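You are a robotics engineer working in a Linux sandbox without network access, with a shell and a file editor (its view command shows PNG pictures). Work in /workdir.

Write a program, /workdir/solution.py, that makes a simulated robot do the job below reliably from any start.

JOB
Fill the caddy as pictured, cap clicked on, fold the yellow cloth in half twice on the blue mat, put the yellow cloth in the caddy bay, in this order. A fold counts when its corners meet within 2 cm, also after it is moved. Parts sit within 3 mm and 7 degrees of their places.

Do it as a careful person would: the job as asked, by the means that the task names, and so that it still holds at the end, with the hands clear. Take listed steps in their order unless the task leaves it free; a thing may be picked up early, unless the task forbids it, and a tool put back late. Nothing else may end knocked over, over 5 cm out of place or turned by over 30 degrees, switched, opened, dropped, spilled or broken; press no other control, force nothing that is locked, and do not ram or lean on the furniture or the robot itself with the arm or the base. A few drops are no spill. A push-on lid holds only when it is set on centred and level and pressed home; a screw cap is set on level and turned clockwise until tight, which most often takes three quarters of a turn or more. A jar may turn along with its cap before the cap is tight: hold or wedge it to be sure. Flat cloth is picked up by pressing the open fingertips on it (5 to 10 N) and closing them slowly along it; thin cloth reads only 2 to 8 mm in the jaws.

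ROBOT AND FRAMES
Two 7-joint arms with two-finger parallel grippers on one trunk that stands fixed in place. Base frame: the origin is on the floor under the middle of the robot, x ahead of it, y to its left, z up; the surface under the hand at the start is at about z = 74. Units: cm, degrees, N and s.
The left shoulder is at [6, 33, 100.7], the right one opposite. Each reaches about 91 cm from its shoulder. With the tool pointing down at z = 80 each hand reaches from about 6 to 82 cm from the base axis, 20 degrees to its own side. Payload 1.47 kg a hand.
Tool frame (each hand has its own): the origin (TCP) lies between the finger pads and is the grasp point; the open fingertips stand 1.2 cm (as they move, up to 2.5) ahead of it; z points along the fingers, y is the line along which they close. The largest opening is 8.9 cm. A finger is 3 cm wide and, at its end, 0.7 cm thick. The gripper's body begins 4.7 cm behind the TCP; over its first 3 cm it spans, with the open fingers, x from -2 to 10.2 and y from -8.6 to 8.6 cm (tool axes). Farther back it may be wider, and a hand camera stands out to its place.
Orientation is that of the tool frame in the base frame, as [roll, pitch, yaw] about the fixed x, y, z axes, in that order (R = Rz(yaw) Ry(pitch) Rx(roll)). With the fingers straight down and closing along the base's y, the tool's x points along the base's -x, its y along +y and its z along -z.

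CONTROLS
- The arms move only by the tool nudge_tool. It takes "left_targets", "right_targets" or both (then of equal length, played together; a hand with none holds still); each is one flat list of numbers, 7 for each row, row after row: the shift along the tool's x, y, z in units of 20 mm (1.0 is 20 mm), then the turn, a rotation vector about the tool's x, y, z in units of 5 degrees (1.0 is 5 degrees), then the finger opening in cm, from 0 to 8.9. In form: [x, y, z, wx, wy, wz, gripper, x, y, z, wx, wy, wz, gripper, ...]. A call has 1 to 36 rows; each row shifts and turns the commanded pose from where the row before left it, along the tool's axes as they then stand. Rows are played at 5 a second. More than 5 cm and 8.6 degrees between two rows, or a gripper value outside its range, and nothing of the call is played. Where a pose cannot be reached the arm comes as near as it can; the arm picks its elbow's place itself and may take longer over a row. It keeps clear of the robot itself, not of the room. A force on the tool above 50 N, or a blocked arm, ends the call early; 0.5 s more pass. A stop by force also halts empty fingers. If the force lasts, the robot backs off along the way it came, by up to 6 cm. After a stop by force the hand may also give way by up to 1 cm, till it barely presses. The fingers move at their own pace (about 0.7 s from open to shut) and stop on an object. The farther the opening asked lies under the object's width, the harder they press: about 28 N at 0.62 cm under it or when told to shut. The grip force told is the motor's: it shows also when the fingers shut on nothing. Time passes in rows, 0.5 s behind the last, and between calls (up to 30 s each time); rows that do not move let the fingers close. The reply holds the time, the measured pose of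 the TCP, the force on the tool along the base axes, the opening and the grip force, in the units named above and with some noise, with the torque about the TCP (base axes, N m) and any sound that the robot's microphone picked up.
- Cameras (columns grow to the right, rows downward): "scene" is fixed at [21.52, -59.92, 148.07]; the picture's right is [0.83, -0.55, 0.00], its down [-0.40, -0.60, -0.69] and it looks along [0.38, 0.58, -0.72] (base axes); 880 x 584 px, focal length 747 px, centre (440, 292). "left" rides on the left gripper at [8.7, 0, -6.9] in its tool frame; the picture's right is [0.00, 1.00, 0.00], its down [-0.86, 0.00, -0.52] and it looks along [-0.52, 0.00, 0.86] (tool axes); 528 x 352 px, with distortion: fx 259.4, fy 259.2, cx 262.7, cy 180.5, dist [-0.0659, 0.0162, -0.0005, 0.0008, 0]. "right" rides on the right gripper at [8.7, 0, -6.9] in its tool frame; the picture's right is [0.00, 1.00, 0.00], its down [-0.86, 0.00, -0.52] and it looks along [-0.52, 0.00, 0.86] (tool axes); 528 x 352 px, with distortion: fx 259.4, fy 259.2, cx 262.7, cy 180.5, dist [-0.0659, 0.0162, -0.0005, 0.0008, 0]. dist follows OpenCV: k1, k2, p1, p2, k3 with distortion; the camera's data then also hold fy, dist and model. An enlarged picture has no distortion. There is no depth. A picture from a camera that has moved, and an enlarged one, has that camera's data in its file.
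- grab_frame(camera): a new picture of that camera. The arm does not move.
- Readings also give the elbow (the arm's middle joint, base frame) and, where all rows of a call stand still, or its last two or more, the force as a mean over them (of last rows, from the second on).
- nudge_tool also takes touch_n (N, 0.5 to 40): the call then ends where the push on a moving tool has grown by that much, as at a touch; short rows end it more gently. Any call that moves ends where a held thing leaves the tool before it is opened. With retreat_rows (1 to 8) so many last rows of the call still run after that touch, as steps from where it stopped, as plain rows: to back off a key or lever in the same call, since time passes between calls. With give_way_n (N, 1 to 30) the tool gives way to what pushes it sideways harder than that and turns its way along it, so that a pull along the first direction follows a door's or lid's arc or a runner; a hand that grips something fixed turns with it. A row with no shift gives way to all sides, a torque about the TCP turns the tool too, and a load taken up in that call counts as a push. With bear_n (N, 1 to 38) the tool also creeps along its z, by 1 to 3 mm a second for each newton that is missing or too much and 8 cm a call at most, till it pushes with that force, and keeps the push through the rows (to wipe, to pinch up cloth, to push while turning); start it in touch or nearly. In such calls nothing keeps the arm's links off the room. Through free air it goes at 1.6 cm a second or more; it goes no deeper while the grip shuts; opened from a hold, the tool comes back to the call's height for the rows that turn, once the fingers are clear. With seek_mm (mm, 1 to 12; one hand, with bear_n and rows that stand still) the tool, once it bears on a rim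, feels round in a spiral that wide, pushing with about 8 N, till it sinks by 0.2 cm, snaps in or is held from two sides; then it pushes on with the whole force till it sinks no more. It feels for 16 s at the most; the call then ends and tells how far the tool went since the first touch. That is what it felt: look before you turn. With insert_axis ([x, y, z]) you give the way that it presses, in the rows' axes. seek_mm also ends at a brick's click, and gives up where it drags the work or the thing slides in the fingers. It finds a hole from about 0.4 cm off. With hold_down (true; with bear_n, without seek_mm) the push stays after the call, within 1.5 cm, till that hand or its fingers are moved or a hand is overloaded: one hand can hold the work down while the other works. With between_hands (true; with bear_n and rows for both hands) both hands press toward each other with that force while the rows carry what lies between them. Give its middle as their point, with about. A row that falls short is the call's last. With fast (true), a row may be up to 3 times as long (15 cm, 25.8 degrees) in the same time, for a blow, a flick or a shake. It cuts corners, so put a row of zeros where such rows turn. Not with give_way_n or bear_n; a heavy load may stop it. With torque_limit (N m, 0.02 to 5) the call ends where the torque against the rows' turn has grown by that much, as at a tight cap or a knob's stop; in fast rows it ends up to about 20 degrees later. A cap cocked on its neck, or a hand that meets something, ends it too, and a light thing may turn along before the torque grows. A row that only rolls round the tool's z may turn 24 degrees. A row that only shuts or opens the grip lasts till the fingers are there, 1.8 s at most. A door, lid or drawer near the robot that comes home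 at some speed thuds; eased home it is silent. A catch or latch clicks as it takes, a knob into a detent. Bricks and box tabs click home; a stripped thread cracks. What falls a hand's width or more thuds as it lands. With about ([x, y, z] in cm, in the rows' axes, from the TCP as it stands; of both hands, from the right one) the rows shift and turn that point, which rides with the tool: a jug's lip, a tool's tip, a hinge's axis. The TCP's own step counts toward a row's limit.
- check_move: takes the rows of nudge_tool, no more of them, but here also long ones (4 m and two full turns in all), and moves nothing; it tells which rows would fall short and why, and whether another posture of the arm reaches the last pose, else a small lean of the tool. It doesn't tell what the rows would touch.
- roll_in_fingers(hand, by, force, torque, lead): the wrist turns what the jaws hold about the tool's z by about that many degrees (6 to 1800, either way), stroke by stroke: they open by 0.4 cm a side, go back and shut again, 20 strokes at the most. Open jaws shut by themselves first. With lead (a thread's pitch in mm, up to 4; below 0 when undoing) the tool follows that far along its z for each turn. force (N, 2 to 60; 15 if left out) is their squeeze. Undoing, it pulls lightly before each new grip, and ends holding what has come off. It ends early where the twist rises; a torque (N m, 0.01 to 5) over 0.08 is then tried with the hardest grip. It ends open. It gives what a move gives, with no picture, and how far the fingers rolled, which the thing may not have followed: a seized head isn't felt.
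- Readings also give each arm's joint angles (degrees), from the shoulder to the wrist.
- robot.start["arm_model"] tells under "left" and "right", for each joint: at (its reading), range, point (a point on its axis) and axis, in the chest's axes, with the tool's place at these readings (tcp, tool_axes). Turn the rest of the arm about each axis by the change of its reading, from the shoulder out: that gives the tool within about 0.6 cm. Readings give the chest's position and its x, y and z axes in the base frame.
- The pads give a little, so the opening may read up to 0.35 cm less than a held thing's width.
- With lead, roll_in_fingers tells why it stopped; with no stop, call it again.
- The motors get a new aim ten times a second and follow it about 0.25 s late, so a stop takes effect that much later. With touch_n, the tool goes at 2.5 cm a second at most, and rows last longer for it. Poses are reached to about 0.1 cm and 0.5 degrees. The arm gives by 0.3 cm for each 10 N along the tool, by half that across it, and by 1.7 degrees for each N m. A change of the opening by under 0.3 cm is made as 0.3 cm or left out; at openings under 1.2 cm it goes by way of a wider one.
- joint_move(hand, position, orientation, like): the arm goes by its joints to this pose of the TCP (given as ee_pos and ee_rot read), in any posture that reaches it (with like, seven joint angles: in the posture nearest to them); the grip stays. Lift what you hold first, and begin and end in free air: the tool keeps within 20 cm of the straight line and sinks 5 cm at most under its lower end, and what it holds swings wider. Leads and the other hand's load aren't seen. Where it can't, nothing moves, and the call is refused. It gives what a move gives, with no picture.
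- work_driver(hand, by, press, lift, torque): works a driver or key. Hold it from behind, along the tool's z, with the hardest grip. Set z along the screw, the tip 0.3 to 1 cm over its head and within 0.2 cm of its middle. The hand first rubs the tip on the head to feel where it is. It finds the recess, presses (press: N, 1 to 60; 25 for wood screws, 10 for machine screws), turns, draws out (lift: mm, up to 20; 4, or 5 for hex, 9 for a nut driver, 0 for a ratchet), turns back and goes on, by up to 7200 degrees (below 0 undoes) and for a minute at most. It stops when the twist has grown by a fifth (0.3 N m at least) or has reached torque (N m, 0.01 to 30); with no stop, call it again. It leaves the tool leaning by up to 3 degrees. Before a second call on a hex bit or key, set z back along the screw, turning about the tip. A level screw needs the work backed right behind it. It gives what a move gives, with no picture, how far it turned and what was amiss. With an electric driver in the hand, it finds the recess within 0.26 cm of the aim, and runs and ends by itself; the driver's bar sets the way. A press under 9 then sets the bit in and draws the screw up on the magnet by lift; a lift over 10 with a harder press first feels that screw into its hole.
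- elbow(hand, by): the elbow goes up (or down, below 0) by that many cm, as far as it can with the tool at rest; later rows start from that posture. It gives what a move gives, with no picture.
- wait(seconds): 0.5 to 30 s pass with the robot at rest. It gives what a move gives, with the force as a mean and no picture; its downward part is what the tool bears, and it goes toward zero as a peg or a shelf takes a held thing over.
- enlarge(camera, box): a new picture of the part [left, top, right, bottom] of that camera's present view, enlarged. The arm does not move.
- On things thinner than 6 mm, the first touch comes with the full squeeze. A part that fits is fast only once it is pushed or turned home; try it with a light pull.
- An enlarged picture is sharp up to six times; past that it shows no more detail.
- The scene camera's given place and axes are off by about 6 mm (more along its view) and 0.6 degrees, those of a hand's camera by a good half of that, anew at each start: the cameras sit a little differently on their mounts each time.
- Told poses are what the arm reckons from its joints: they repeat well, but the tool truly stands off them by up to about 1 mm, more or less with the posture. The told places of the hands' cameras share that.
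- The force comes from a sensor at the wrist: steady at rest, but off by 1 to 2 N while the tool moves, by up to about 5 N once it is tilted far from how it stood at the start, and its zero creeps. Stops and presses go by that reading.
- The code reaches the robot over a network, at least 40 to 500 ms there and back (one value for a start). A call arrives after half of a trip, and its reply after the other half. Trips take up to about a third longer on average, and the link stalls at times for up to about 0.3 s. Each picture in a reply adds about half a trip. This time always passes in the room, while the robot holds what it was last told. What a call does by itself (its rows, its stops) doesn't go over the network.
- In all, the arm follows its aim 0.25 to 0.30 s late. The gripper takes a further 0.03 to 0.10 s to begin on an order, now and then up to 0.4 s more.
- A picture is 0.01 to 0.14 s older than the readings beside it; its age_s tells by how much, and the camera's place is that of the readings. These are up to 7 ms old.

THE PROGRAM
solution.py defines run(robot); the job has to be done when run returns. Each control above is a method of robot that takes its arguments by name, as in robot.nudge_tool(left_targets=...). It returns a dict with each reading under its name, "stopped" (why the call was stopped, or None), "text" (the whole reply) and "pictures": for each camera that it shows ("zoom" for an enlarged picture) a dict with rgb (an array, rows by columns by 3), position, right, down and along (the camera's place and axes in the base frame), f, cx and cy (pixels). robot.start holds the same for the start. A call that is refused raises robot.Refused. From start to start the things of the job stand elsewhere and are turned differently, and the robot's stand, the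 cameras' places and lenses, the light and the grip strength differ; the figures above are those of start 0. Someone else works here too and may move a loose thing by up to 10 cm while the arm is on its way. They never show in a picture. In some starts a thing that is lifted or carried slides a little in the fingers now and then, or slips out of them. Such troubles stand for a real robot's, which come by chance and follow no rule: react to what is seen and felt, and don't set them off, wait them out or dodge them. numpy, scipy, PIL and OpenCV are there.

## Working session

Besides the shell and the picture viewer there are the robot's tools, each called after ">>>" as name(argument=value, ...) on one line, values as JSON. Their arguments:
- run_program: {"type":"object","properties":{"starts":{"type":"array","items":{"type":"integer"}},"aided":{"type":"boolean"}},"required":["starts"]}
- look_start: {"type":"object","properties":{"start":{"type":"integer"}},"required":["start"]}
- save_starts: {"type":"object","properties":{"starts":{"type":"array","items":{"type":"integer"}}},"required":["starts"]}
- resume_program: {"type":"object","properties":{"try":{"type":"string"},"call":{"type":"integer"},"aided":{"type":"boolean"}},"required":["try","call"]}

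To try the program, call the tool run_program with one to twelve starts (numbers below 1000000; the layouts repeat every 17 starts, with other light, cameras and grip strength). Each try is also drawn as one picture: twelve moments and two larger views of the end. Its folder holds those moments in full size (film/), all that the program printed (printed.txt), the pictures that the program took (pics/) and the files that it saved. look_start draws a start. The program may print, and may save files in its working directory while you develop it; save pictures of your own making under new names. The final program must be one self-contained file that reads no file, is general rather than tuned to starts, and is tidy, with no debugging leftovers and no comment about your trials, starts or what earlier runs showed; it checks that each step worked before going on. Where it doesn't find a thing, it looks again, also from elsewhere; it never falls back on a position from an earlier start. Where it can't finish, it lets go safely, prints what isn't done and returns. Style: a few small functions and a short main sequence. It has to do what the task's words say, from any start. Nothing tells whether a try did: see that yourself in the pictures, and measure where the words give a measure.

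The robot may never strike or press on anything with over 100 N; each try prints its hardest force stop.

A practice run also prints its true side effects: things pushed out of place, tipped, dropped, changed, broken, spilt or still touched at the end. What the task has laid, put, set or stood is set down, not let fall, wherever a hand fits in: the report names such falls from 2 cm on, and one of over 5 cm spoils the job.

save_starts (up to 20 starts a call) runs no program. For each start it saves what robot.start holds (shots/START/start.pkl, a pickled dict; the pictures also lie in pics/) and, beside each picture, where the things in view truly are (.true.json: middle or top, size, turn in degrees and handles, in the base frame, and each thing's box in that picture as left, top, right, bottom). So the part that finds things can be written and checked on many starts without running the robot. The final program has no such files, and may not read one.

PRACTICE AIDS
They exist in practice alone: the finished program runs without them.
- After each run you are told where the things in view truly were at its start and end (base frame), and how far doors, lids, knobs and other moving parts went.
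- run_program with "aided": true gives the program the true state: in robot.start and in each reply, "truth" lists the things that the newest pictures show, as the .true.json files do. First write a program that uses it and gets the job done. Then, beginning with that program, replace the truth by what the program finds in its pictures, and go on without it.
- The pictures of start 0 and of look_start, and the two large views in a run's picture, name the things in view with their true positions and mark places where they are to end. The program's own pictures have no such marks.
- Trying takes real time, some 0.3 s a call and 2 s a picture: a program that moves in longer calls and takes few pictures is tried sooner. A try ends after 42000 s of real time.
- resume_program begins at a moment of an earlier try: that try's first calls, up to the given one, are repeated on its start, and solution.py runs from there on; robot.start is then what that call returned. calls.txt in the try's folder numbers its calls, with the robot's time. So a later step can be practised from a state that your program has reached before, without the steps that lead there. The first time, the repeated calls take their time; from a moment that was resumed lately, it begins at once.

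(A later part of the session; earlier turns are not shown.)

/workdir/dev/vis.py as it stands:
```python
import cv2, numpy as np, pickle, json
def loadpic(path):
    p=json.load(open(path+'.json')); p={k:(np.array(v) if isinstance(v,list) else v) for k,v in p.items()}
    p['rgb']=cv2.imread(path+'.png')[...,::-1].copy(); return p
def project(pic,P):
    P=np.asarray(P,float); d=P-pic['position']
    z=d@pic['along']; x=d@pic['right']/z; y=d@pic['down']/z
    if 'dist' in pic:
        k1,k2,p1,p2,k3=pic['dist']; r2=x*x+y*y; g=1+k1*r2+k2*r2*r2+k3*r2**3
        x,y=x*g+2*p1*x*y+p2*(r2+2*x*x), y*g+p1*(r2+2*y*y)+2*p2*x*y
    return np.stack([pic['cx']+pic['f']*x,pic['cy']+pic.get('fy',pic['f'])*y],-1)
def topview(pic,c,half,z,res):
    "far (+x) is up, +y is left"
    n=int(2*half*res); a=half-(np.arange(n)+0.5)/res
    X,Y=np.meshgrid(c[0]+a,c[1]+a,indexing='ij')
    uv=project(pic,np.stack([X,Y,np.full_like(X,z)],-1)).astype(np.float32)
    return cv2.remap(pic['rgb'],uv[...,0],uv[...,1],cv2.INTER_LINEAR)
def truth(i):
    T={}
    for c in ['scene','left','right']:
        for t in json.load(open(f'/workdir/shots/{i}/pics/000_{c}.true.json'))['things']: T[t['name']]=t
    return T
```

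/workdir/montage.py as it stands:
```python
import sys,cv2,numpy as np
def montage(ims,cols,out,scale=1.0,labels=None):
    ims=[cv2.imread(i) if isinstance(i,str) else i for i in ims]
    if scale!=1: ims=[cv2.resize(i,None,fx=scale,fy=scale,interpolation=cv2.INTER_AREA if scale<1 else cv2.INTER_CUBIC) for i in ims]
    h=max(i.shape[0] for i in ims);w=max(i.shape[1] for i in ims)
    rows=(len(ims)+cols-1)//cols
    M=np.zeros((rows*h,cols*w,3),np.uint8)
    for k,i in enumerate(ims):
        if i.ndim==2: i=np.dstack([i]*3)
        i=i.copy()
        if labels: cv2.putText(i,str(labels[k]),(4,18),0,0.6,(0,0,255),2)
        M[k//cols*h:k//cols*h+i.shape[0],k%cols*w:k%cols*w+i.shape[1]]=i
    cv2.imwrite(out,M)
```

```bash
cd /workdir; cat src/b_find.py
```

```text
# ---------------------------------------------------------------- finding the caddy, the mat and the parts

# bands: (bottom, top, radius, top face in sight, has the part's colour); socket: place in the row of rings
Part = namedtuple("Part", "name radius height holds colour bands socket ring")
POT = Part("putty pot", 2.35, 4.2, [5.2], (132, 35, 0.2), [(3.35, 4.2, 2.35, True, True)], 6.59, 2.54)
SWAB = Part("swab tube", 1.3, 8.0, [6.3, 8], (26, 9, 0.45),
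            [(7.0, 8.0, 1.3, True, True), (3.0, 5.9, 1.2, False, True)], 1.28, 1.48)
BRUSH = Part("dust brush", 1.05, 8.8, [5.6, 7.4, 9], (354, 27, 0.36),
             [(0.15, 5.2, 0.85, False, True), (6.2, 8.2, 1.05, True, False)], -2.615, 1.13)
SPRAY = Part("screen spray", 1.7, 10.6, [6.8, 8.4], (200, 11, 0.2),
             [(0.15, 2.7, 1.67, False, True), (7.3, 7.8, 1.67, True, True)], -7.12, 1.94)
CAP = Part("spray cap", 1.3, 2.8, [3.3], (223, 12, 0.2), [(0.1, 2.7, 1.3, True, True)], -7.12, None)
Sighting = namedtuple("Sighting", "score foot axis")
SURE, LIKELY = 1.08, 0.9
WIDE, SNUG = 1.8, 0.7
SOCKETED = (POT, SWAB, BRUSH, SPRAY)
SOCKET_ROW, DIVIDER, BAY = 9.59, 6.13, -3.5
RIM = np.array([9.65, 13.14])
FLOOR, RING_TOP, RIM_TOP = TABLE + 0.4, TABLE + 2.36, TABLE + 2.6
MAT_HALF, MAT_TOP = np.array([19.0, 20.5]), TABLE + 0.1
RACK = np.array([9, -48.5])
MAT_BLUE = (215, 14, 0.35)


def best_of(scored, default=None):
    return max(scored, key=lambda one: one.score, default=default)


def caddy_lines():
    """Points on the bright top edges of the caddy (rings, rim, divider) and the level normals there."""
    points, normals = [], []
    for part in SOCKETED:
        for normal in heading(np.arange(0, 360, 20 / part.ring)):
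            points.append(at((part.socket, SOCKET_ROW) + normal * part.ring, RING_TOP))
            normals.append(normal)
    for y in (RIM[1], DIVIDER, -RIM[1]):
        for x in np.arange(-8.5, 8.6, 0.5):
            points.append((x, y, RIM_TOP))
            normals.append(LEFT)
    for x in (RIM[0], -RIM[0]):
        for y in np.arange(-12, 12.1, 0.5):
            points.append((x, y, RIM_TOP))
            normals.append(AHEAD)
    return np.array(points), at_level(normals)


CADDY_POINTS, CADDY_NORMALS = caddy_lines()


def on_caddy(points, pose):
    """Caddy points in the base frame; pose is x, y, yaw and two slopes, for it may rest on the mat's edge."""
    points = np.array(points, float)
    points[..., 2] += (points[..., :2] @ pose[3:] + abs(pose[3:]) @ RIM) / 100
    return placed(points, pose)


def match_caddy(shots, near, half, yaws):
    """The caddy's rough pose: where its edges best cover the pictures' thin bright lines."""
    step, size = 0.2, 85
    plan = grid(near, half + size * step, step, RIM_TOP)
    greys = [np.log(shot.colour(plan).min(-1) + 20) for shot in shots]
    lines = sum(np.minimum(cv2.morphologyEx(grey, cv2.MORPH_TOPHAT, np.ones((5, 5), np.uint8)), 0.2) for grey in greys)
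    lines = cv2.GaussianBlur(lines, (0, 0), 1) - cv2.GaussianBlur(lines, (0, 0), 4)
    best = (-np.inf, None)
    for yaw in yaws:
        cells = np.rint(placed(CADDY_POINTS, np.array([0, 0, yaw]))[:, :2] / step).astype(int) + size
        stencil = np.zeros((2 * size + 1,) * 2, np.float32)
        stencil[tuple(cells.T)] = 1
        _, score, _, (j, i) = cv2.minMaxLoc(cv2.matchTemplate(lines, stencil, cv2.TM_CCORR))
        best = max(best, (score, (*plan[i + size, j + size, :2], yaw, 0, 0)))
    return np.array(best[1])


def trace_caddy(shot, pose, span):
    """Which of the caddy's edge points have a bright line within span of them, and its pixels."""
    offsets = np.arange(-span - 0.16, span + 0.17, 0.02)
    normals = placed(CADDY_NORMALS, np.array([0, 0, pose[2]]))
    probes = on_caddy(CADDY_POINTS, pose)[:, None] + normals[:, None] * offsets[:, None]
    grey = shot.colour(probes).min(-1)
    slope = np.gradient(np.log(grey + 20), axis=1) / 0.02
    rise, fall = slope[:, :-16], -slope[:, 16:]
    best = (np.minimum(rise, fall) + 0.3 * (rise + fall)).argmax(1)
    rows = np.arange(len(best))
    seen = (np.minimum(rise, fall)[rows, best] > 0.25) & (grey.min(1) > 0) & (grey[rows, best + 8] > 70)
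    return seen, shot.pixel(probes[rows, best + 8])[seen]


def edge_errors(shot, pose, seen, pixels):
    """How far (cm) the traced pixels lie beside the caddy's edges."""
    points = on_caddy(CADDY_POINTS[seen], pose)
    normals = placed(CADDY_NORMALS[seen], np.array([0, 0, pose[2]]))
    here = shot.pixel(points)
    square = across(shot.pixel(points + 0.1 * np.cross(normals, [0, 0, 1])) - here)
    scale = ((shot.pixel(points + 0.1 * normals) - here) * square).sum(1)
    return 0.1 * ((pixels - here) * square).sum(1) / np.where(scale == 0, 1, scale)


def fit_caddy(shots, pose, mount=None):
    """Refines the pose and, if given, the camera's mount; also tells the share of edge points that agree."""
    def errors(values):
        if mount is not None:
            for shot in shots:
                shot.remount(values[5:])
        return np.concatenate([(values[3:5] - pose[3:]) * stiffness, values[5:] * 0.2]
                              + [edge_errors(shot, values[:5], *trace) for shot, trace in zip(shots, traces)])

    stiffness = 1 if mount is None else 0.1
    values, traces = np.r_[pose, [] if mount is None else mount], []
    for span in (0.9, 0.6, 0.3, 0.2):
        traces = [trace_caddy(shot, values[:5], span) for shot in shots]
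        if sum(seen.sum() for seen, _ in traces) < 30:
            return values, 0
        values = least_squares(errors, values, loss="cauchy", f_scale=span / 5).x
    return values, (abs(errors(values)) < 0.08).sum() / len(CADDY_POINTS) / len(shots)


def follow_caddy(shot, last):
    """The caddy's pose in this picture, given where it stood last, or None."""
    rough = match_caddy([shot], last, 13, last[2] + np.arange(-42, 43, 3.0))
    pose, share = fit_caddy([shot], np.r_[rough[:3], last[3:]])
    return pose if share > 0.25 else None


def socket_of(part, caddy):
    return on_caddy([part.socket, SOCKET_ROW, FLOOR], caddy)


def find_mat(shots):
    """The middle of the mat, which lies square to the robot, or None."""
    step = 0.25
    plan = grid((60, 10), 50, step, TABLE + 0.1)
    blue = np.zeros(plan.shape[:2], bool)
    for shot in shots:
        blue |= has_colour(shot.colour(plan), *MAT_BLUE)
    size = np.rint(2 * MAT_HALF / step).astype(int)
    stencil = np.pad(np.ones(size, np.float32), 6, constant_values=-1)
    _, score, _, (j, i) = cv2.minMaxLoc(cv2.matchTemplate(blue.astype(np.float32), stencil, cv2.TM_CCORR))
    return plan[i + 6, j + 6, :2] + MAT_HALF - step / 2 if score > 0.5 * size.prod() else None


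def find_edge(shot, mat):
    """The x of the table's front edge: where its bright top ends in front of the mat."""
    plan = grid(mat - (22, 12), 6, 0.05, TABLE)[40:-65]
    grey = np.log(shot.colour(plan).mean(-1) + 20)
    return plan[3 + np.median(grey[6:] - grey[:-6], axis=1).argmax(), 0, 0]


def model_of(part, hidden, lying):
    """Short lines on the part's edges, each one's end (1: top, -1: foot) and points in its colour; x is toward the camera."""
    lines, coloured, near = [], [], at_level(heading(np.linspace(-70, 70, 9)))
    for bottom, top, radius, lid, tinted in part.bands:
        bottom = max(bottom, hidden)
        lines += [(n * radius + UP * z, np.cross(UP, n), end) for z, end in ((bottom, -(bottom < 0.2)), (top, lid)) for n in near]
        lines += [(n * radius + UP * z, UP, 0) for n in at_level([LEFT, -LEFT])
                  for z in np.arange(0.3 if lying and len(part.bands) == 1 else bottom + 0.25, top, 0.5)]
        if tinted:
            coloured += [n * radius * 0.9 + UP * z for n in near[1::2] for z in np.linspace(bottom, top, 5)[1:-1]]
            coloured += [at(n * radius * 0.8, top) for n in heading(np.arange(-120, 121, 30)) if lid and not lying]
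    return *map(np.array, zip(*lines)), np.array(coloured)


def part_frames(shot, feet, axes):
    sides = unit(np.cross(axes, shot.eye - feet))
    return np.stack([np.cross(sides, axes), sides, axes], 1)


def edge_steps(shot, feet, axes, model, margin):
    """How much the colour changes across each edge of the model; an end that faces the camera shows its far rim."""
    points, directions, ends, _ = model
    frames, facing = part_frames(shot, feet, axes), np.sign(((shot.eye - feet) * axes).sum(1))
    mirror = np.where((ends == facing[:, None])[..., None], (-1, 1, 1), 1)
    points = feet[:, None] + points * mirror @ frames
    aside = margin * unit(np.cross(directions * mirror @ frames, points - shot.eye))
    return length(np.log(shot.colour(points + aside) + 20) - np.log(shot.colour(points - aside) + 20))


def match_part(shots, part, feet, axes, hidden=0):
    """Of these poses for the part, the one that best fits all the pictures, refined; its lowest cm may be hidden."""
    feet, axes = (values.reshape(-1, 3) for values in np.broadcast_arrays(feet, axes))
    model = model_of(part, hidden, lying=axes[0, 2] < 0.7)
    share = np.mean([has_colour(shot.colour(feet[:, None] + model[3] @ part_frames(shot, feet, axes)), *part.colour)
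                     for shot in shots], (0, 2))
    if share.max() <= 0.4:
        return Sighting(0, feet[0], axes[0])
    feet, axes, share = (values[share > max(0.4, share.max() - 0.3)] for values in (feet, axes, share))

    def scores(feet, axes, margin):
        return np.minimum([edge_steps(shot, feet, axes, model, margin) / 0.4 for shot in shots], 1).mean((0, 2))

    best = (scores(feet, axes, 0.25) + 0.3 * share).argmax()
    foot, axis, share = feet[best], axes[best], share[best]
    for half, step, margin in ((0.4, 0.08, 0.12), (0.12, 0.02, 0.06)):
        turns = np.unique(sloping(angle(axis) + np.linspace(-20, 20, 7) * half, axis[2]), axis=0)
        feet, axes = (values.reshape(-1, 3) for values in np.broadcast_arrays(grid(foot, half, step, foot[2])[..., None, :], turns))
        best = np.sqrt([edge_steps(shot, feet, axes, model, margin) for shot in shots]).mean((0, 2)).argmax()
        foot, axis = feet[best], axes[best]
    return Sighting(scores(foot[None], axis[None], 0.2)[0] + 0.3 * share, foot, axis)


def find_lying(shots, part, places, rise):
    """How the part most likely lies with its axis rising by this angle and its first coloured band over one of these places."""
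    (level, slope), band = heading(rise), sum(part.bands[0][:2]) / 2
    places = places + UP * (part.radius * level + max(band * slope, (band - part.height) * slope))
    tinted = has_colour(shots[-1].colour(places + UP * 0.8 * part.radius * level), *part.colour)
    places = np.r_[places[:1], places[tinted][::1 + tinted.sum() // 3000]]
    axes = sloping(np.arange(0, 360, 12), slope)
    return match_part(shots, part, places[:, None] - axes * band, axes)


def find_part(shots, part, places, rises):
    """The part standing or lying flat or, less likely, upside down, on top of the caddy's walls or leaning on them."""
    plain = best_of([match_part(shots, part, places, UP), find_lying(shots, part, places, 0)])
    if plain.score > SURE:
        return plain
    odd = [find_lying(shots, part, places, way * rise) for rise in rises for way in (1, -1)]
    odd += [find_lying(shots, part, places + UP * (RIM_TOP - FLOOR), 0)]
    odd += [match_part(shots, part, places + UP * part.height, -UP)] if part is POT else []
    return best_of([plain] + [sighting._replace(score=sighting.score - 0.1) for sighting in odd])


# ---------------------------------------------------------------- finding the cloth

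class Cloth:
    """The cloth's outline, anticlockwise seen from above, as a picture shows it at height z."""

    STEP = 0.1

    def __init__(self, shot, near, z):
        self.shot, self.z = shot, z
        plan = grid(near, 36, self.STEP, z)
        red, green, blue = np.moveaxis(shot.colour(plan), -1, 0)
        yellow = ((np.minimum(red, green) - blue) / (red + 15) > 0.4).astype(np.uint8)
        rings, _ = cv2.findContours(yellow, cv2.RETR_EXTERNAL, cv2.CHAIN_APPROX_NONE)
        ring = max(rings, key=cv2.contourArea, default=np.zeros((1, 1, 2), np.int32))
        self.area = cv2.contourArea(ring) * self.STEP ** 2
        ring = gaussian_filter1d(plan[ring[:, 0, 1], ring[:, 0, 0], :2], 1.5, axis=0, mode="wrap")
        way = np.cumsum(length(ring - np.roll(ring, 1, 0))) + 1e-6
        even = np.arange(0, way[-1], self.STEP)
        self.ring = np.stack([np.interp(even, way, values, period=way[-1]) for values in ring.T], -1)
        self._measure()

    def _measure(self):
        """The box around the outline, and its corners with their angles."""
        middle, sides, turn = cv2.minAreaRect(self.ring.astype(np.float32))
        self.middle, self.turn = np.array(middle), (turn + 45) % 90 - 45
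        self.depth, self.width = np.ptp(seen_from(np.r_[middle, self.turn], self.ring), axis=0)
        self.fullness = self.area / max(np.prod(sides), 1)
        index = np.arange(len(self.ring))
        self.angles = (angle((self.walk(index, -2.5) - self.ring).T) - angle((self.walk(index, 2.5) - self.ring).T)) % 360
        self.corners = np.flatnonzero(self.angles == minimum_filter1d(self.angles, 25, mode="wrap"))

    def walk(self, index, distance):
        """The point that far along the outline."""
        return self.ring[(index + round(distance / self.STEP)) % len(self.ring)]

    def corner(self, degrees):
        """The index of the sharp corner that lies farthest in this direction."""
        return max(self.corners, key=lambda index: self.ring[index] @ heading(degrees) + 100 * (self.angles[index] < 128))

    def grip_at(self, index, way):
        """Where to pinch the edge that leaves this corner (way 1: anticlockwise), and the edge's direction."""
        tip = self.ring[index]
        along, side = (unit(self.walk(index, sign * 3.5) - self.walk(index, sign * 0.4)) for sign in (way, -way))
        inward = way * across(along)
        skew = np.clip(side @ along / max(side @ inward, 0.1), -0.2, 0.5)
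        return tip + inward * 2.35 + along * (1 + 2.35 * skew), along

    def direction(self, index, first, last):
        """The outline's mean direction between these distances along it."""
        return unit(np.linspace(-1, 1, 40) @ [self.walk(index, distance) for distance in np.linspace(first, last, 40)])

    def skew(self):
        """By how many degrees the side edges lean to the left of square with the near edge."""
        corners = [(self.corner(self.turn - way * 135), way) for way in (1, -1)]
        return np.degrees(np.mean([-way * self.direction(index, 3 * way, 20 * way) @ self.direction(index, -4 * way, -25 * way)
                                   for index, way in corners]))

    def is_rectangle(self, width, depth, fullness):
        """Whether width and depth lie in these ranges and the outline fills so much of its box."""
        return width[0] < self.width < width[1] and depth[0] < self.depth < depth[1] and self.fullness > fullness

    def fringe(self, shot):
        """How far inside the outline the edges of the upper layers lie, as an enlarged picture shows them."""
        plan = grid(self.middle, 10, 0.05, self.z)
        grey, steps = np.log(shot.colour(plan)[..., :2].sum(-1) + 20), 0
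        for turn in np.arange(0, 180, 7.5):
            along, aside = np.moveaxis(seen_from(np.array([0, 0, turn]), grid((0, 0), 24, 1, 0)), -1, 0)
            line = np.exp(-along ** 2 / 200) * aside * (8 * np.exp(-aside ** 2 / 3) - np.exp(-aside ** 2 / 12))
            steps = np.maximum(steps, abs(cv2.filter2D(grey, -1, 2 * line / abs(line).sum())))
        ring = self.ring.astype(np.float32)
        return max((cv2.pointPolygonTest(ring, point[:2], True) for point in plan[steps > 0.045][::3]), default=0)
```

```bash
cd /workdir; cat src/c_fill.py; cat dev/story.py; cat dev/v.py dev/m5.py dev/x.sh
```

```text
# ---------------------------------------------------------------- filling the caddy

Grasp = namedtuple("Grasp", "score point yaw lean opening")


class Bench:
    """What is known of the things on the table."""

    VIEWS = ((-3, -24, 0), (6, -30, 25), (-7, -28, -50), (-5, -12, 60), (8, -12, 0), (-6, -42, 20), (-4, 5, 0))

    def __init__(self, arms):
        self.arms, self.loose, self.seated = arms, {}, []
        shots = [Shot(arms.robot.start["pictures"][hand], np.zeros(6)) for hand in HANDS]
        for hand in HANDS:
            arms.unwind(hand)
        self.mat = self._find_mat(shots)
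        self.cloth = self.touched = self.mat + (0, 25)
        self._find_caddy()
        self.edge = find_edge(arms.look_at("right", self.mat - (13, 12), 32), self.mat)

    def _find_mat(self, shots):
        for xy in ((58, 15), (45, 15), (68, 10)):
            if find_mat(shots) is None:
                shots.append(self.arms.look_at("left", np.array(xy)))
        self.arms.park("left")
        if find_mat(shots) is None:
            raise Stuck("the mat was not found")
        return find_mat(shots)

    def _view(self, x, y, yaw):
        return self.arms.look_at("right", np.array([self.mat[0] + x, y]), yaw=yaw)

    def _find_caddy(self):
        """Finds the caddy, the parts around it and, from three sides of it, how the right camera truly sits and sees white."""
        for views in (self.VIEWS[:3], self.VIEWS[3:], self.VIEWS):
            wide = [self._view(*view) for view in views]
            rough = match_caddy(wide, (self.mat[0], -20), 28, np.arange(-180, 180, 3.0))
            middle = on_caddy([0, 4, RIM_TOP], rough)[:2]
            near = [self.arms.look_at("right", middle, 32, yaw) for yaw in (-70, 15, 100)]
            rough = match_caddy(near, rough, 12, rough[2] + np.arange(-30, 31, 2.0))
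            values, share = fit_caddy(wide + near, rough, np.zeros(6))
            print("CAL", values, share)
            if share > 0.55:
                self.arms.mount["right"], self.caddy = values[5:], values[:5]
                white = np.median([shot.colour(on_caddy(grid((0, BAY), 6, 1, FLOOR), self.caddy)) for shot in near], (0, 1, 2))
                for shot in wide + near:
                    shot.cast = self.arms.cast["right"] = white / white.mean()
                for part in (*SOCKETED, CAP):
                    self.note(part, [match_part([shot], part, self.places(self.caddy, 42), UP) for shot in wide + near])
                return
        raise Stuck("the caddy was not found")

    def note(self, part, sightings):
        """Keeps the best of these sightings of the part; False if none is good enough."""
        best = best_of(sightings)
        print("  note", part.name, np.array([s.score for s in sightings]), best.foot, best.axis, truth(self.arms, part.name))
        if best.score > LIKELY:
            self.loose[part.name] = best
        return best.score > LIKELY

    def follow(self, shot):
        """Keeps up with the caddy, which someone may have moved; False if the picture doesn't show it."""
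        caddy = follow_caddy(shot, self.caddy)
        self.caddy = self.caddy if caddy is None else caddy
        return caddy is not None

    def places(self, near, half, step=0.3):
        """Places around this one where a loose part may be: not at the leaflet, the phones or a filled socket."""
        feet = grid(near, half, step, TABLE).reshape(-1, 3)
        x, y = (feet[:, :2] - self.mat).T
        feet[(abs(x) < MAT_HALF[0]) & (abs(y) < MAT_HALF[1]), 2] = MAT_TOP
        feet[(abs(seen_from(self.caddy, feet)) < RIM).all(1), 2] = FLOOR
        free = (x > -21.5) & ((x < 19) | (y < -23)) & ((x < RACK[0]) | (y > RACK[1]))
        for part in self.seated:
            free &= length(feet - socket_of(part, self.caddy)) > part.radius + 1
        return feet[free]

    def survey(self, wanted, first):
        """Looks over the table from one place after another till the wanted part is surely seen."""
        sightings = []
        for view in np.roll(self.VIEWS, -first, 0):
            shot = self._view(*view)
            self.follow(shot)
            places = self.places(self.caddy, 42)
            found = {part.name: match_part([shot], part, places, UP) for part in (*SOCKETED, CAP) if part not in self.seated}
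            self.loose.update({name: sighting for name, sighting in found.items() if sighting.score > SURE})
            sightings.append(found[wanted.name] if found[wanted.name].score > SURE else find_part([shot], wanted, places, (25, 55)))
            if best_of(sightings).score > SURE:
                break
        if not self.note(wanted, sightings):
            raise Stuck(f"the {wanted.name} was not found")

    def obstacles(self, *but):
        """Points on what stands about, carried on downward, since the hand comes from above."""
        tops = list(on_caddy(CADDY_POINTS[CADDY_POINTS[:, 2] == RIM_TOP], self.caddy))
        for part in (*SOCKETED, CAP):
            if part not in but and (part in self.seated or part.name in self.loose):
                _, foot, axis = (0, seat_of(part, self.caddy), UP) if part in self.seated else self.loose[part.name]
                tops += list(hull_of(part, foot, axis))
        tops += [at(self.mat + (20 + 0.35 * z, y), TABLE + z) for y in range(-24, 25, 2) for z in range(2, 27, 2)]
        tops += [at(self.mat + RACK + step * way, TABLE + 6) for step in range(20) for way in (AHEAD, -LEFT)]
        tops = np.concatenate([np.array(tops) - UP * drop for drop in (0, 1.5, 3, 4.5, 6)])
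        return tops[tops[:, 2] > TABLE]

    def free_spots(self, part, points):
        """The best places to set the part down, each with a small score for room and nearness; the cap shows badly on the mat."""
        spots = self.places(self.mat + (8, -26), 21, 3.5)
        spots = spots[(length(spots - SHOULDER["right"]) < 80) & (spots[:, 0] > self.edge + 10)]
        spots = [(min(length(points - spot).min(), spot[0] - self.edge - 5, 10) / 20 - length(spot - SHOULDER["right"]) / 200, spot)
                 for spot in spots if spot[2] <= (TABLE if part is CAP else MAT_TOP) and length(points - spot).min() > 4]
        return sorted(spots, key=lambda one: -one[0])[:25]


def seat_of(part, caddy):
    """Where the part's foot belongs."""
    return socket_of(part, caddy) + UP * (8.3 if part is CAP else 0)


def hull_of(part, foot, axis):
    """Points on rings around the part, from its foot to its top."""
    side = at(heading(angle(axis) + 90), 0)
    ring = heading(np.arange(0, 360, 30)) @ [side, np.cross(axis, side)] * part.radius
    return np.concatenate([foot + axis * height + ring for height in np.linspace(0, part.height, 5)])


def clearance(points, position, axes, opening):
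    """The least distance from the hand to the points; below 0, how deep one of them lies in it."""
    local = (points - position) @ axes
    local[:, 1] = abs(local[:, 1])
    pad, tip = opening / 2, fingertip(opening)
    boxes = np.array([[(-1.5, pad - 0.3, tip - 1.5), (1.5, pad + 0.8, tip)],
                      [(-1.5, pad - 0.3, tip - 3.8), (1.5, pad + 1.5, tip - 1.5)],
                      [(-1.9, -9, -4.7), (1.9, pad + 3.6, tip - 3.8)],
                      [(-2.2, -9, -9), (10.5, max(pad + 4.2, 6.5), -4.7)],
                      [(-7, -9, -30), (11, 7, -9)]])
    gaps = np.maximum(boxes[:, :1] - local, local - boxes[:, 1:])
    return (length(np.maximum(gaps, 0)) + np.minimum(gaps.max(-1), 0)).min()


def tilted(yaw, tilt):
    return tool_axes(yaw, heading(yaw) * tilt)


def rate_grasp(points, point, yaw, tilt, opening):
    """The right hand's grasp with a score: above 0 if it is in reach and has room, the higher the easier it is."""
    outward = angle(point - SHOULDER["right"])
    turn, lean, axes = wrap(yaw - outward), heading(yaw) * tilt, tilted(yaw, tilt)
    wrist = point - WRIST_BACK * axes[:, 2] - SHOULDER["right"]
    usable = abs(turn) < 155 and length(wrist[:2]) > 20 and reaches("right", at(point, CARRY), lean)
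    room = min(clearance(points, point, axes, opening), 1.2) if usable else -9
    awkward = abs(turn - 30) / 600 + abs(tilt) / 120
    return Grasp(room - abs(room) * awkward, point, outward + turn, lean, opening)


def roomiest_grasp(points, point, tilt, opening):
    return best_of(rate_grasp(points, point, yaw, tilt, opening) for yaw in range(0, 360, 10))


def plan_grasps(bench, part):
    """How to hold the standing part where it is and in its seat; tilt and height are the same for both."""
    foot, seat = bench.loose[part.name].foot, seat_of(part, bench.caddy)
    around, beside = bench.obstacles(part), bench.obstacles(part, SPRAY if part is CAP else part)
    for room in (WIDE, SNUG):
        plans = [(roomiest_grasp(around, foot + UP * hold, tilt, 2 * part.radius + room),
                  roomiest_grasp(beside, seat + UP * hold, tilt, 2 * part.radius + SNUG), hold)
                 for hold in part.holds for tilt in range(0, 46, 5)]
        pick, place, hold = max(plans, key=lambda plan: min(plan[0].score, plan[1].score) - plan[2] / 30)
        print("PLAN", part.name, pick, place, hold)
        if pick.score > (0 if room == WIDE else -0.4) and place.score > -0.7:
            return pick, place, hold
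    raise Stuck(f"there is no room for the hand at the {part.name}")


def look_down(arms, xy, yaw, z=TABLE + 15):
    """A slanting picture of what is under the right hand's fingers."""
    lean = lean_to_reach("right", at(xy, z))
    arms.go("right", dict(p=at(xy - lean * 0.12, z), yaw=yaw, lean=lean, grip=OPEN))
    return arms.look("right")


def locate(bench, part, swing):
    """Looks at the loose part closely from two sides; False if it isn't there."""
    _, foot, axis = bench.loose[part.name]
    middle = foot + axis * part.height / 2
    outward = angle(middle - SHOULDER["right"])
    shots = [look_down(bench.arms, middle[:2], outward + swing + turn) for turn in (-45, 45)]
    found = bench.note(part, [find_part(shots, part, bench.places(middle, 7), range(12, 80, 8))])
    if found and part is CAP:
        tell_cap_ends(bench, shots[1])
    return found


def tell_cap_ends(bench, shot):
    """Looks at the cap's upper or far end: if that is dark, it is the open one, the cap's foot."""
    score, foot, axis = bench.loose[CAP.name]
    middle, half = foot + axis * CAP.height / 2, CAP.height / 2
    if axis[2] < 1:
        axis = axis * np.sign(axis[2] or axis @ (middle - SHOULDER["right"]))
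        shot = look_down(bench.arms, middle[:2], angle(axis))
    facing = part_frames(shot, middle[None], axis[None])[0, 0]
    end, side = shot.colour(middle + np.array([axis * half + UP * 0.3, facing * CAP.radius])).sum(1)
    print("ENDS", end, side, axis)
    axis = -axis if end < 0.65 * side else axis
    bench.loose[CAP.name] = Sighting(score, middle - axis * half, axis)


def holds(arms, part):
    return abs(arms.width("right") - 2 * part.radius + 0.3) < 0.65


def over(grasp, z):
    return dict(p=at(grasp.point, z), yaw=grasp.yaw, lean=grasp.lean)


def let_go(arms, opening):
    arms.go("right", dict(z=arms.position("right")[2] + 0.05), dict(grip=opening), {}, arms.above("right", CARRY), step=3)


def height_to_pass(points, held, xy, axes, opening):
    """The least z of the TCP at which the hand has room and the held points (tool axes) pass over what stands below."""
    hanging = held @ axes.T
    below = length(points[:, None, :2] - xy - hanging[:, :2]) < 1.4
    z = np.max(points[:, 2:] - hanging[:, 2], where=below, initial=RIM_TOP - hanging[:, 2].min()) + 2
    return next((z for z in np.arange(z, CARRY) if clearance(points, at(xy, z), axes, opening) > 0.8), CARRY)


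def way_across(points, hull, pick, place):
    """Waypoints from over one grasp to over the other, kept low so that a part that slips has not far to fall."""
    held, shares = (hull - pick.point) @ tool_axes(pick.yaw, pick.lean), np.linspace(0, 1, 13)
    steps = np.linspace(*[(*grasp.point[:2], grasp.yaw, grasp.lean @ heading(grasp.yaw)) for grasp in (pick, place)], len(shares))
    ways = []
    for bow in (0, 6, -6):
        xys = steps[:, :2] + np.outer(np.sin(np.pi * shares) * bow, across(unit(steps[-1, :2] - steps[0, :2])))
        zs = maximum_filter1d([height_to_pass(points, held, xy, tilted(*step[2:]), pick.opening) for xy, step in zip(xys, steps)], 3)
        way = [dict(p=at(xy, z), yaw=yaw, lean=heading(yaw) * tilt) for xy, z, (yaw, tilt) in zip(xys, zs, steps[:, 2:])]
        ways.append((zs.mean() + abs(bow) / 6 + sum(not reaches("right", stop["p"], stop["lean"]) for stop in way), way))
    return min(ways, key=lambda one: one[0])[1]


def carry(bench, part, pick, place):
    """Comes down on the part from above, grips it and carries it over its new place."""
    arms, way = bench.arms, way_across(bench.obstacles(part), hull_of(part, *bench.loose[part.name][1:]), pick, place)
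    print("WAY", np.array([stop["p"][2] - TABLE for stop in way]).round(1))
    arms.go("right", dict(over(pick, TABLE + 16), grip=pick.opening), dict(z=max(pick.point[2] + 3, TABLE + part.height + 3.5)))
    if not arms.go("right", dict(p=pick.point), step=1.5, touch_n=4):
        raise Upset("the hand met something")
    arms.go("right", dict(p=pick.point), dict(grip=2 * part.radius - 1.3))
    print("  held", arms.width("right"), arms.position("right") - pick.point, arms.force("right"))
    if not holds(arms, part):
        raise Upset("the part is not in the fingers")
    arms.go("right", way[0], {}, *way[1:], step=3)


def set_down(arms, grasp):
    """Lowers the part, which is over the grasp's place, till it bears and lets it go."""
    arms.go("right", dict(z=grasp.point[2] + 2.5), step=3)
    arms.go("right", dict(z=grasp.point[2] - 0.8), step=0.6, touch_n=3)
    print("  set down", arms.position("right") - grasp.point, arms.width("right"))
    let_go(arms, grasp.opening)


def grasp_fallen(points, part, foot, axis, goal):
    """The best grasp of the fallen part from which a tilt of the hand makes its axis rise by the goal; and that tilt."""
    rise, floor = np.degrees(np.arcsin(axis[2])), hull_of(part, foot, axis)[:, 2].min()
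    turns = [(turn, 1) for turn in range(0, 360, 10)] if rise == -90 else [(0, 1), (180, -1)]
    turns += [(90, 0), (-90, 0)] if part is POT and goal == rise else []
    plans = [(Grasp(-9, *[None] * 4), None)]
    for (turn, way), tilt, share in product(turns, range(-30, 61, 10), (0.55, 0.75, 0.35) if part.height > 5 else (0.55,)):
        yaw, spot = angle(axis) + turn, foot + axis * max(part.height * share, 1.8)
        axes, new_tilt = tilted(yaw, tilt), tilt + way * (goal - rise)
        for sink in (min(spot[2] - floor, part.radius) - 0.25, 0.7 if way else -1.1) if -30 <= new_tilt <= 60 else ():
            point = spot + UP * (1.5 * abs(axes[2, 0]) - sink) - axes[:, 2] * fingertip(2 * part.radius)
            plans.append((rate_grasp(points, point, yaw, tilt, 2 * part.radius + 1), new_tilt))
    return max(plans, key=lambda plan: plan[0].score)


def turn_over(bench, part):
    """Stands a fallen part up or, if there is no room for that, lays it down where there is."""
    points, (_, foot, axis) = bench.obstacles(part), bench.loose[part.name]
    for goal in (90, 0):
        (pick, tilt), plans = grasp_fallen(points, part, foot, axis, goal), []
        for (bonus, spot), yaw in product(bench.free_spots(part, points), range(0, 360, 20)) if pick.score > 0 else ():
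            swing = tilted(yaw, tilt) @ tool_axes(pick.yaw, pick.lean).T
            new_axis = UP if goal else at((swing @ axis)[:2], 0)
            new_foot = spot if goal else spot + UP * part.radius - new_axis * part.height / 2
            place = rate_grasp(points, new_foot + swing @ (pick.point - foot), yaw, tilt, pick.opening)
            if place.score > 0 and (goal or grasp_fallen(points, part, new_foot, new_axis, 90)[0].score > 0.3):
                plans.append(place._replace(score=place.score + bonus))
        if plans:
            print("STAND", part.name, goal, pick, best_of(plans))
            carry(bench, part, pick, best_of(plans))
            set_down(bench.arms, best_of(plans))
            return bench.arms.unwind("right")
    roll_out(bench, part)


def presses_on(points, spot):
    """Ways to put the shut fingertips on this spot; leaning ones bear with a corner."""
    return [rate_grasp(points, spot - tilted(yaw, tilt) @ (-1.3 * (tilt > 0), 0, fingertip(0)), yaw, tilt, 0)
            for yaw, tilt in product(range(0, 360, 10), range(0, 46, 5))]


def roll_out(bench, part):
    """Rolls a lying part that is too close to something toward its freer side, under the shut fingertips."""
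    arms, points, (_, foot, axis) = bench.arms, bench.obstacles(part), bench.loose[part.name]
    aside = max((at(heading(angle(axis) + turn), 0) for turn in (90, -90)),
                key=lambda side: grasp_fallen(points, part, foot + 2 * side, axis, 0)[0].score)
    top = foot + UP * part.radius + aside * max(1.7 - part.radius, 0)
    press = max((press for share in (0.5, 0.3, 0.7) for press in presses_on(points, top + axis * part.height * share)),
                key=lambda press: press.score + 0.3 * abs(heading(press.yaw) @ aside[:2]))
    print("ROLL", part.name, aside, press)
    if press.score < -0.3:
        raise Stuck(f"the fallen {part.name} is out of reach")
    arms.go("right", dict(over(press, TABLE + 16), grip=0), dict(z=press.point[2] + 2))
    arms.go("right", dict(z=press.point[2] - 0.6), step=0.5, touch_n=2)
    arms.go("right", dict(p=arms.position("right") + aside * 1.6 * part.radius - UP * 0.1), step=0.5)
    arms.rise("right")


def lower_into_seat(bench, part, grasp, hold):
    """Lowers the held part into its seat, after a look that shows the seat still under it; True if it comes to bear in there."""
    arms, seat = bench.arms, grasp.point - UP * hold
    for back in (None, 0, 10, 16):
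        if back is not None:
            seat = seat_of(part, bench.caddy)
            arms.go("right", dict(z=CARRY), dict(over(grasp, CARRY), xy=seat[:2] + unit(bench.caddy[:2] - seat[:2]) * back), step=3)
        seen = bench.follow(arms.look("right"))
        print("OVER", seen, bench.caddy, truth(arms, "white caddy"), truth(arms, part.name), arms.position("right"), "#%d" % NPIC[0])
        if not holds(arms, part):
            raise Upset("the part is not in the fingers")
        if not seen or length(seat_of(part, bench.caddy) - seat) > 1:
            continue
        goal = seat_of(part, bench.caddy) + UP * hold
        arms.go("right", dict(xy=goal[:2]), dict(p=goal + UP * 3.4), step=3)
        arms.go("right", dict(p=goal - UP * 0.6), step=0.6, touch_n=6)
        print("  down", arms.position("right") - goal, arms.force("right"), arms.reply["stopped"] is not None)
        if arms.position("right")[2] > goal[2] + 0.6:
            arms.go("right", {}, {}, bear_n=8, seek_mm=4, insert_axis=[float(v) for v in -tool_axes(grasp.yaw, grasp.lean)[2]])
            print("  seek", arms.position("right") - goal, arms.reply["stopped"], arms.reply["time"])
        rest = arms.position("right")[2] - goal[2]
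        if rest < (0.6 if part is CAP else 1.2):
            return rest > -0.42
    return False


def push_till_click(arms, force):
    """Pushes down with this force, or till the arm is blocked, unless the click has been heard."""
    for _ in range(2):
        if not arms.clicked and arms.force("right")[2] < 0.8 * force:
            with suppress(Upset):
                arms.go("right", dict(z=arms.state("right")[2] - 0.05 * force), step=0.25, touch_n=force)
            print("  press", arms.position("right"), arms.force("right"), arms.clicked, truth(arms, "cap"))


def press_cap(bench):
    """Pushes the cap home with the shut fingertips on its top."""
    arms = bench.arms
    press = best_of(presses_on(bench.obstacles(CAP, SPRAY), seat_of(CAP, bench.caddy) + UP * CAP.height))
    arms.go("right", dict(over(press, CARRY + 1), grip=0.6), dict(z=press.point[2] + 2))
    arms.go("right", dict(z=press.point[2] - 0.5), step=0.6, touch_n=4)
    push_till_click(arms, 40)
    arms.rise("right")


def is_seated(bench, part):
    """Whether a slanting look from one side or another shows the part upright in its seat."""
    outward = angle(seat_of(part, bench.caddy) - SHOULDER["right"])
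    for turn in (70, -70, 0, 140):
        shot = look_down(bench.arms, seat_of(part, bench.caddy)[:2] + heading(outward + turn) * 3, outward + turn, CARRY + 1)
        bench.follow(shot)
        seat = seat_of(part, bench.caddy)
        score, foot, _ = match_part([shot], part, grid(seat, 1.2, 0.3, seat[2]), UP, hidden=0 if part is CAP else 2.2)
        print("SEATED", part.name, round(score, 2), foot - seat, seat, truth(bench.arms, part.name), bench.arms.reply["time"])
        if score > LIKELY - 0.1 and length(foot - seat) < 0.8:
            return True
    return False


def carry_to_seat(bench, part):
    """Takes the standing part to its seat, or, if it won't go in, to a free place."""
    arms = bench.arms
    pick, place, hold = plan_grasps(bench, part)
    try:
        carry(bench, part, pick, place)
        if lower_into_seat(bench, part, place, hold):
            if part is CAP:
                push_till_click(arms, 28)
            return let_go(arms, place.opening)
    except Upset:
        if not holds(arms, part):
            raise
    points = bench.obstacles(part)
    aside = best_of((roomiest_grasp(points, spot + UP * hold, length(pick.lean), pick.opening)
                     for _, spot in bench.free_spots(part, points)[:5]), default=pick)
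    print("ASIDE", aside)
    arms.go("right", dict(z=CARRY), over(aside, CARRY), step=3)
    set_down(arms, aside)


def recover(arms, part):
    """After an upset: lowers what the right hand still holds till it bears, lets go and straightens the arm."""
    if holds(arms, part):
        arms.go("right", dict(z=TABLE + 1), step=1.5, touch_n=3)
    let_go(arms, max(2 * part.radius + 1, arms.grip["right"]))
    arms.unwind("right")


def put_in_caddy(bench, part):
    bench.arms.clicked = False
    for attempt in range(10):
        try:
            bench.survey(part, attempt)
            if not locate(bench, part, (0, 30, -30)[attempt % 3]):
                continue
            if bench.loose[part.name].axis[2] < 1:
                turn_over(bench, part)
                continue
            carry_to_seat(bench, part)
        except Upset as upset:
            print("UPSET", upset, bench.arms.position("right"), truth(bench.arms, part.name))
            recover(bench.arms, part)
        if is_seated(bench, part):
            return bench.seated.append(part)
    raise Stuck(f"the {part.name} is not in its place")


def fill_caddy(bench):
    for part in (*SOCKETED, CAP):
        put_in_caddy(bench, part)
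    for _ in range(2):
        if not bench.arms.clicked:
            press_cap(bench)
    if not bench.arms.clicked:
        raise Stuck("the cap did not click on")
import sys,glob,re; sys.path.insert(0,'/workdir'); sys.path.insert(0,'/workdir/dev')
from vis import *
from montage import montage
# story.py run:start:first:last ... : top views of the hand pictures
ims=[];lab=[];px=170;half=26;R=px/half/2
for a in sys.argv[1:]:
    run,s,first,last=a.split(':'); d=f'/workdir/runs/{run}_start{s}'
    fs=[f for f in sorted(glob.glob(d+'/pics/*.png')) if f.endswith(('left.png','right.png'))]; n=[int(f.split('/')[-1].split('_')[0]) for f in fs]
    for i,f in enumerate(fs):
        if not int(first)<=n[i]<=int(last) or i+1<len(n) and n[i+1]-n[i]<=2: continue
        p=loadpic(f[:-4]); r=p['along']-0.2*p['down']; c=p['position']+r*(74-p['position'][2])/r[2]
        ims.append(topview(p,c,half,74.2,R)[:px,:px,::-1].copy()); lab.append(f'{s}.{n[i]}')
montage(ims,8,'/workdir/tmp/m.png',1,lab)
VAR={k:dict(rounds=17,attempts=4,nofill=1,redo='lay_in_bay' if k in (16,5,8,13) else 'fold_again') for k in range(17)}
MATS={(55,13,56,-10):0,(50,8,52,-12):1,(60,8,72,-27):2,(45,13,48,-19):3,(60,8,64,-29):4,(60,18,65,-13):5,(60,8,67,-20):6,(55,13,58,-24):7,(70,3,74,-17):8,(50,13,54,-9):9,(55,18,60,-13):10,(70,3,75,-28):11,(60,8,63,-15):12,(60,8,66,-17):13,(70,13,75,-18):14,(60,13,66,-15):15,(60,18,67,-6):16}
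def layout(bench): return MATS[min(MATS,key=lambda k:length(np.array(k)-np.r_[bench.mat,bench.caddy[:2]]))]
def _once(name):
    real=globals()[name]
    def f(*a):
        r=real(*a)
        if PARAM.get('redo')==name: PARAM['redo']=None; raise Upset('forced after '+name)
        return r
    globals()[name]=f
for _n in ('fold_once','fold_again','lay_in_bay'): _once(_n)
_run,_fill,_stow=run,fill_caddy,fold_and_stow
def fill_caddy(bench):
    k=layout(bench); PARAM.update(VAR.get(k,{})); print('LAYOUT',k,PARAM,'edge',bench.edge); stamp(bench.arms)
    if PARAM.get('nofill'): bench.loose={}; bench.seated=[*SOCKETED,CAP]
    else: _fill(bench); print('FILLED'); stamp(bench.arms)
def fold_and_stow(bench): _stow(bench); print('DONE',own(bench.arms)); stamp(bench.arms)
def run(robot): _run(_spy(robot))
#!/bin/bash
cd /workdir; cat src/[a-z]_*.py dev/dbg.py dev/x0.py "${@/#/dev/}" > solution.py; python3 -m py_compile solution.py
```

```bash
cd /workdir; python3 dev/story.py 056:102:100:999; cp tmp/m.png tmp/s102.png; python3 dev/story.py 056:110:100:999; cp tmp/m.png tmp/s110.png; python3 dev/story.py 056:108:100:999; cp tmp/m.png tmp/s108.png; for s in 101 102 103 104 105 106 107 108 109 110 111 112; do tail -1 runs/056_start$s/calls.txt | cut -c1-100; done
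```

```text
230 550.9 s joint_move
805 1777.3 s nudge_tool
254 534.3 s joint_move
266 675.7 s nudge_tool
229 462.8 s nudge_tool
223 527.4 s joint_move
226 507.1 s joint_move
753 1732.8 s joint_move
293 718.4 s joint_move
722 1626.0 s nudge_tool
237 485.8 s joint_move
282 641.4 s joint_move
```

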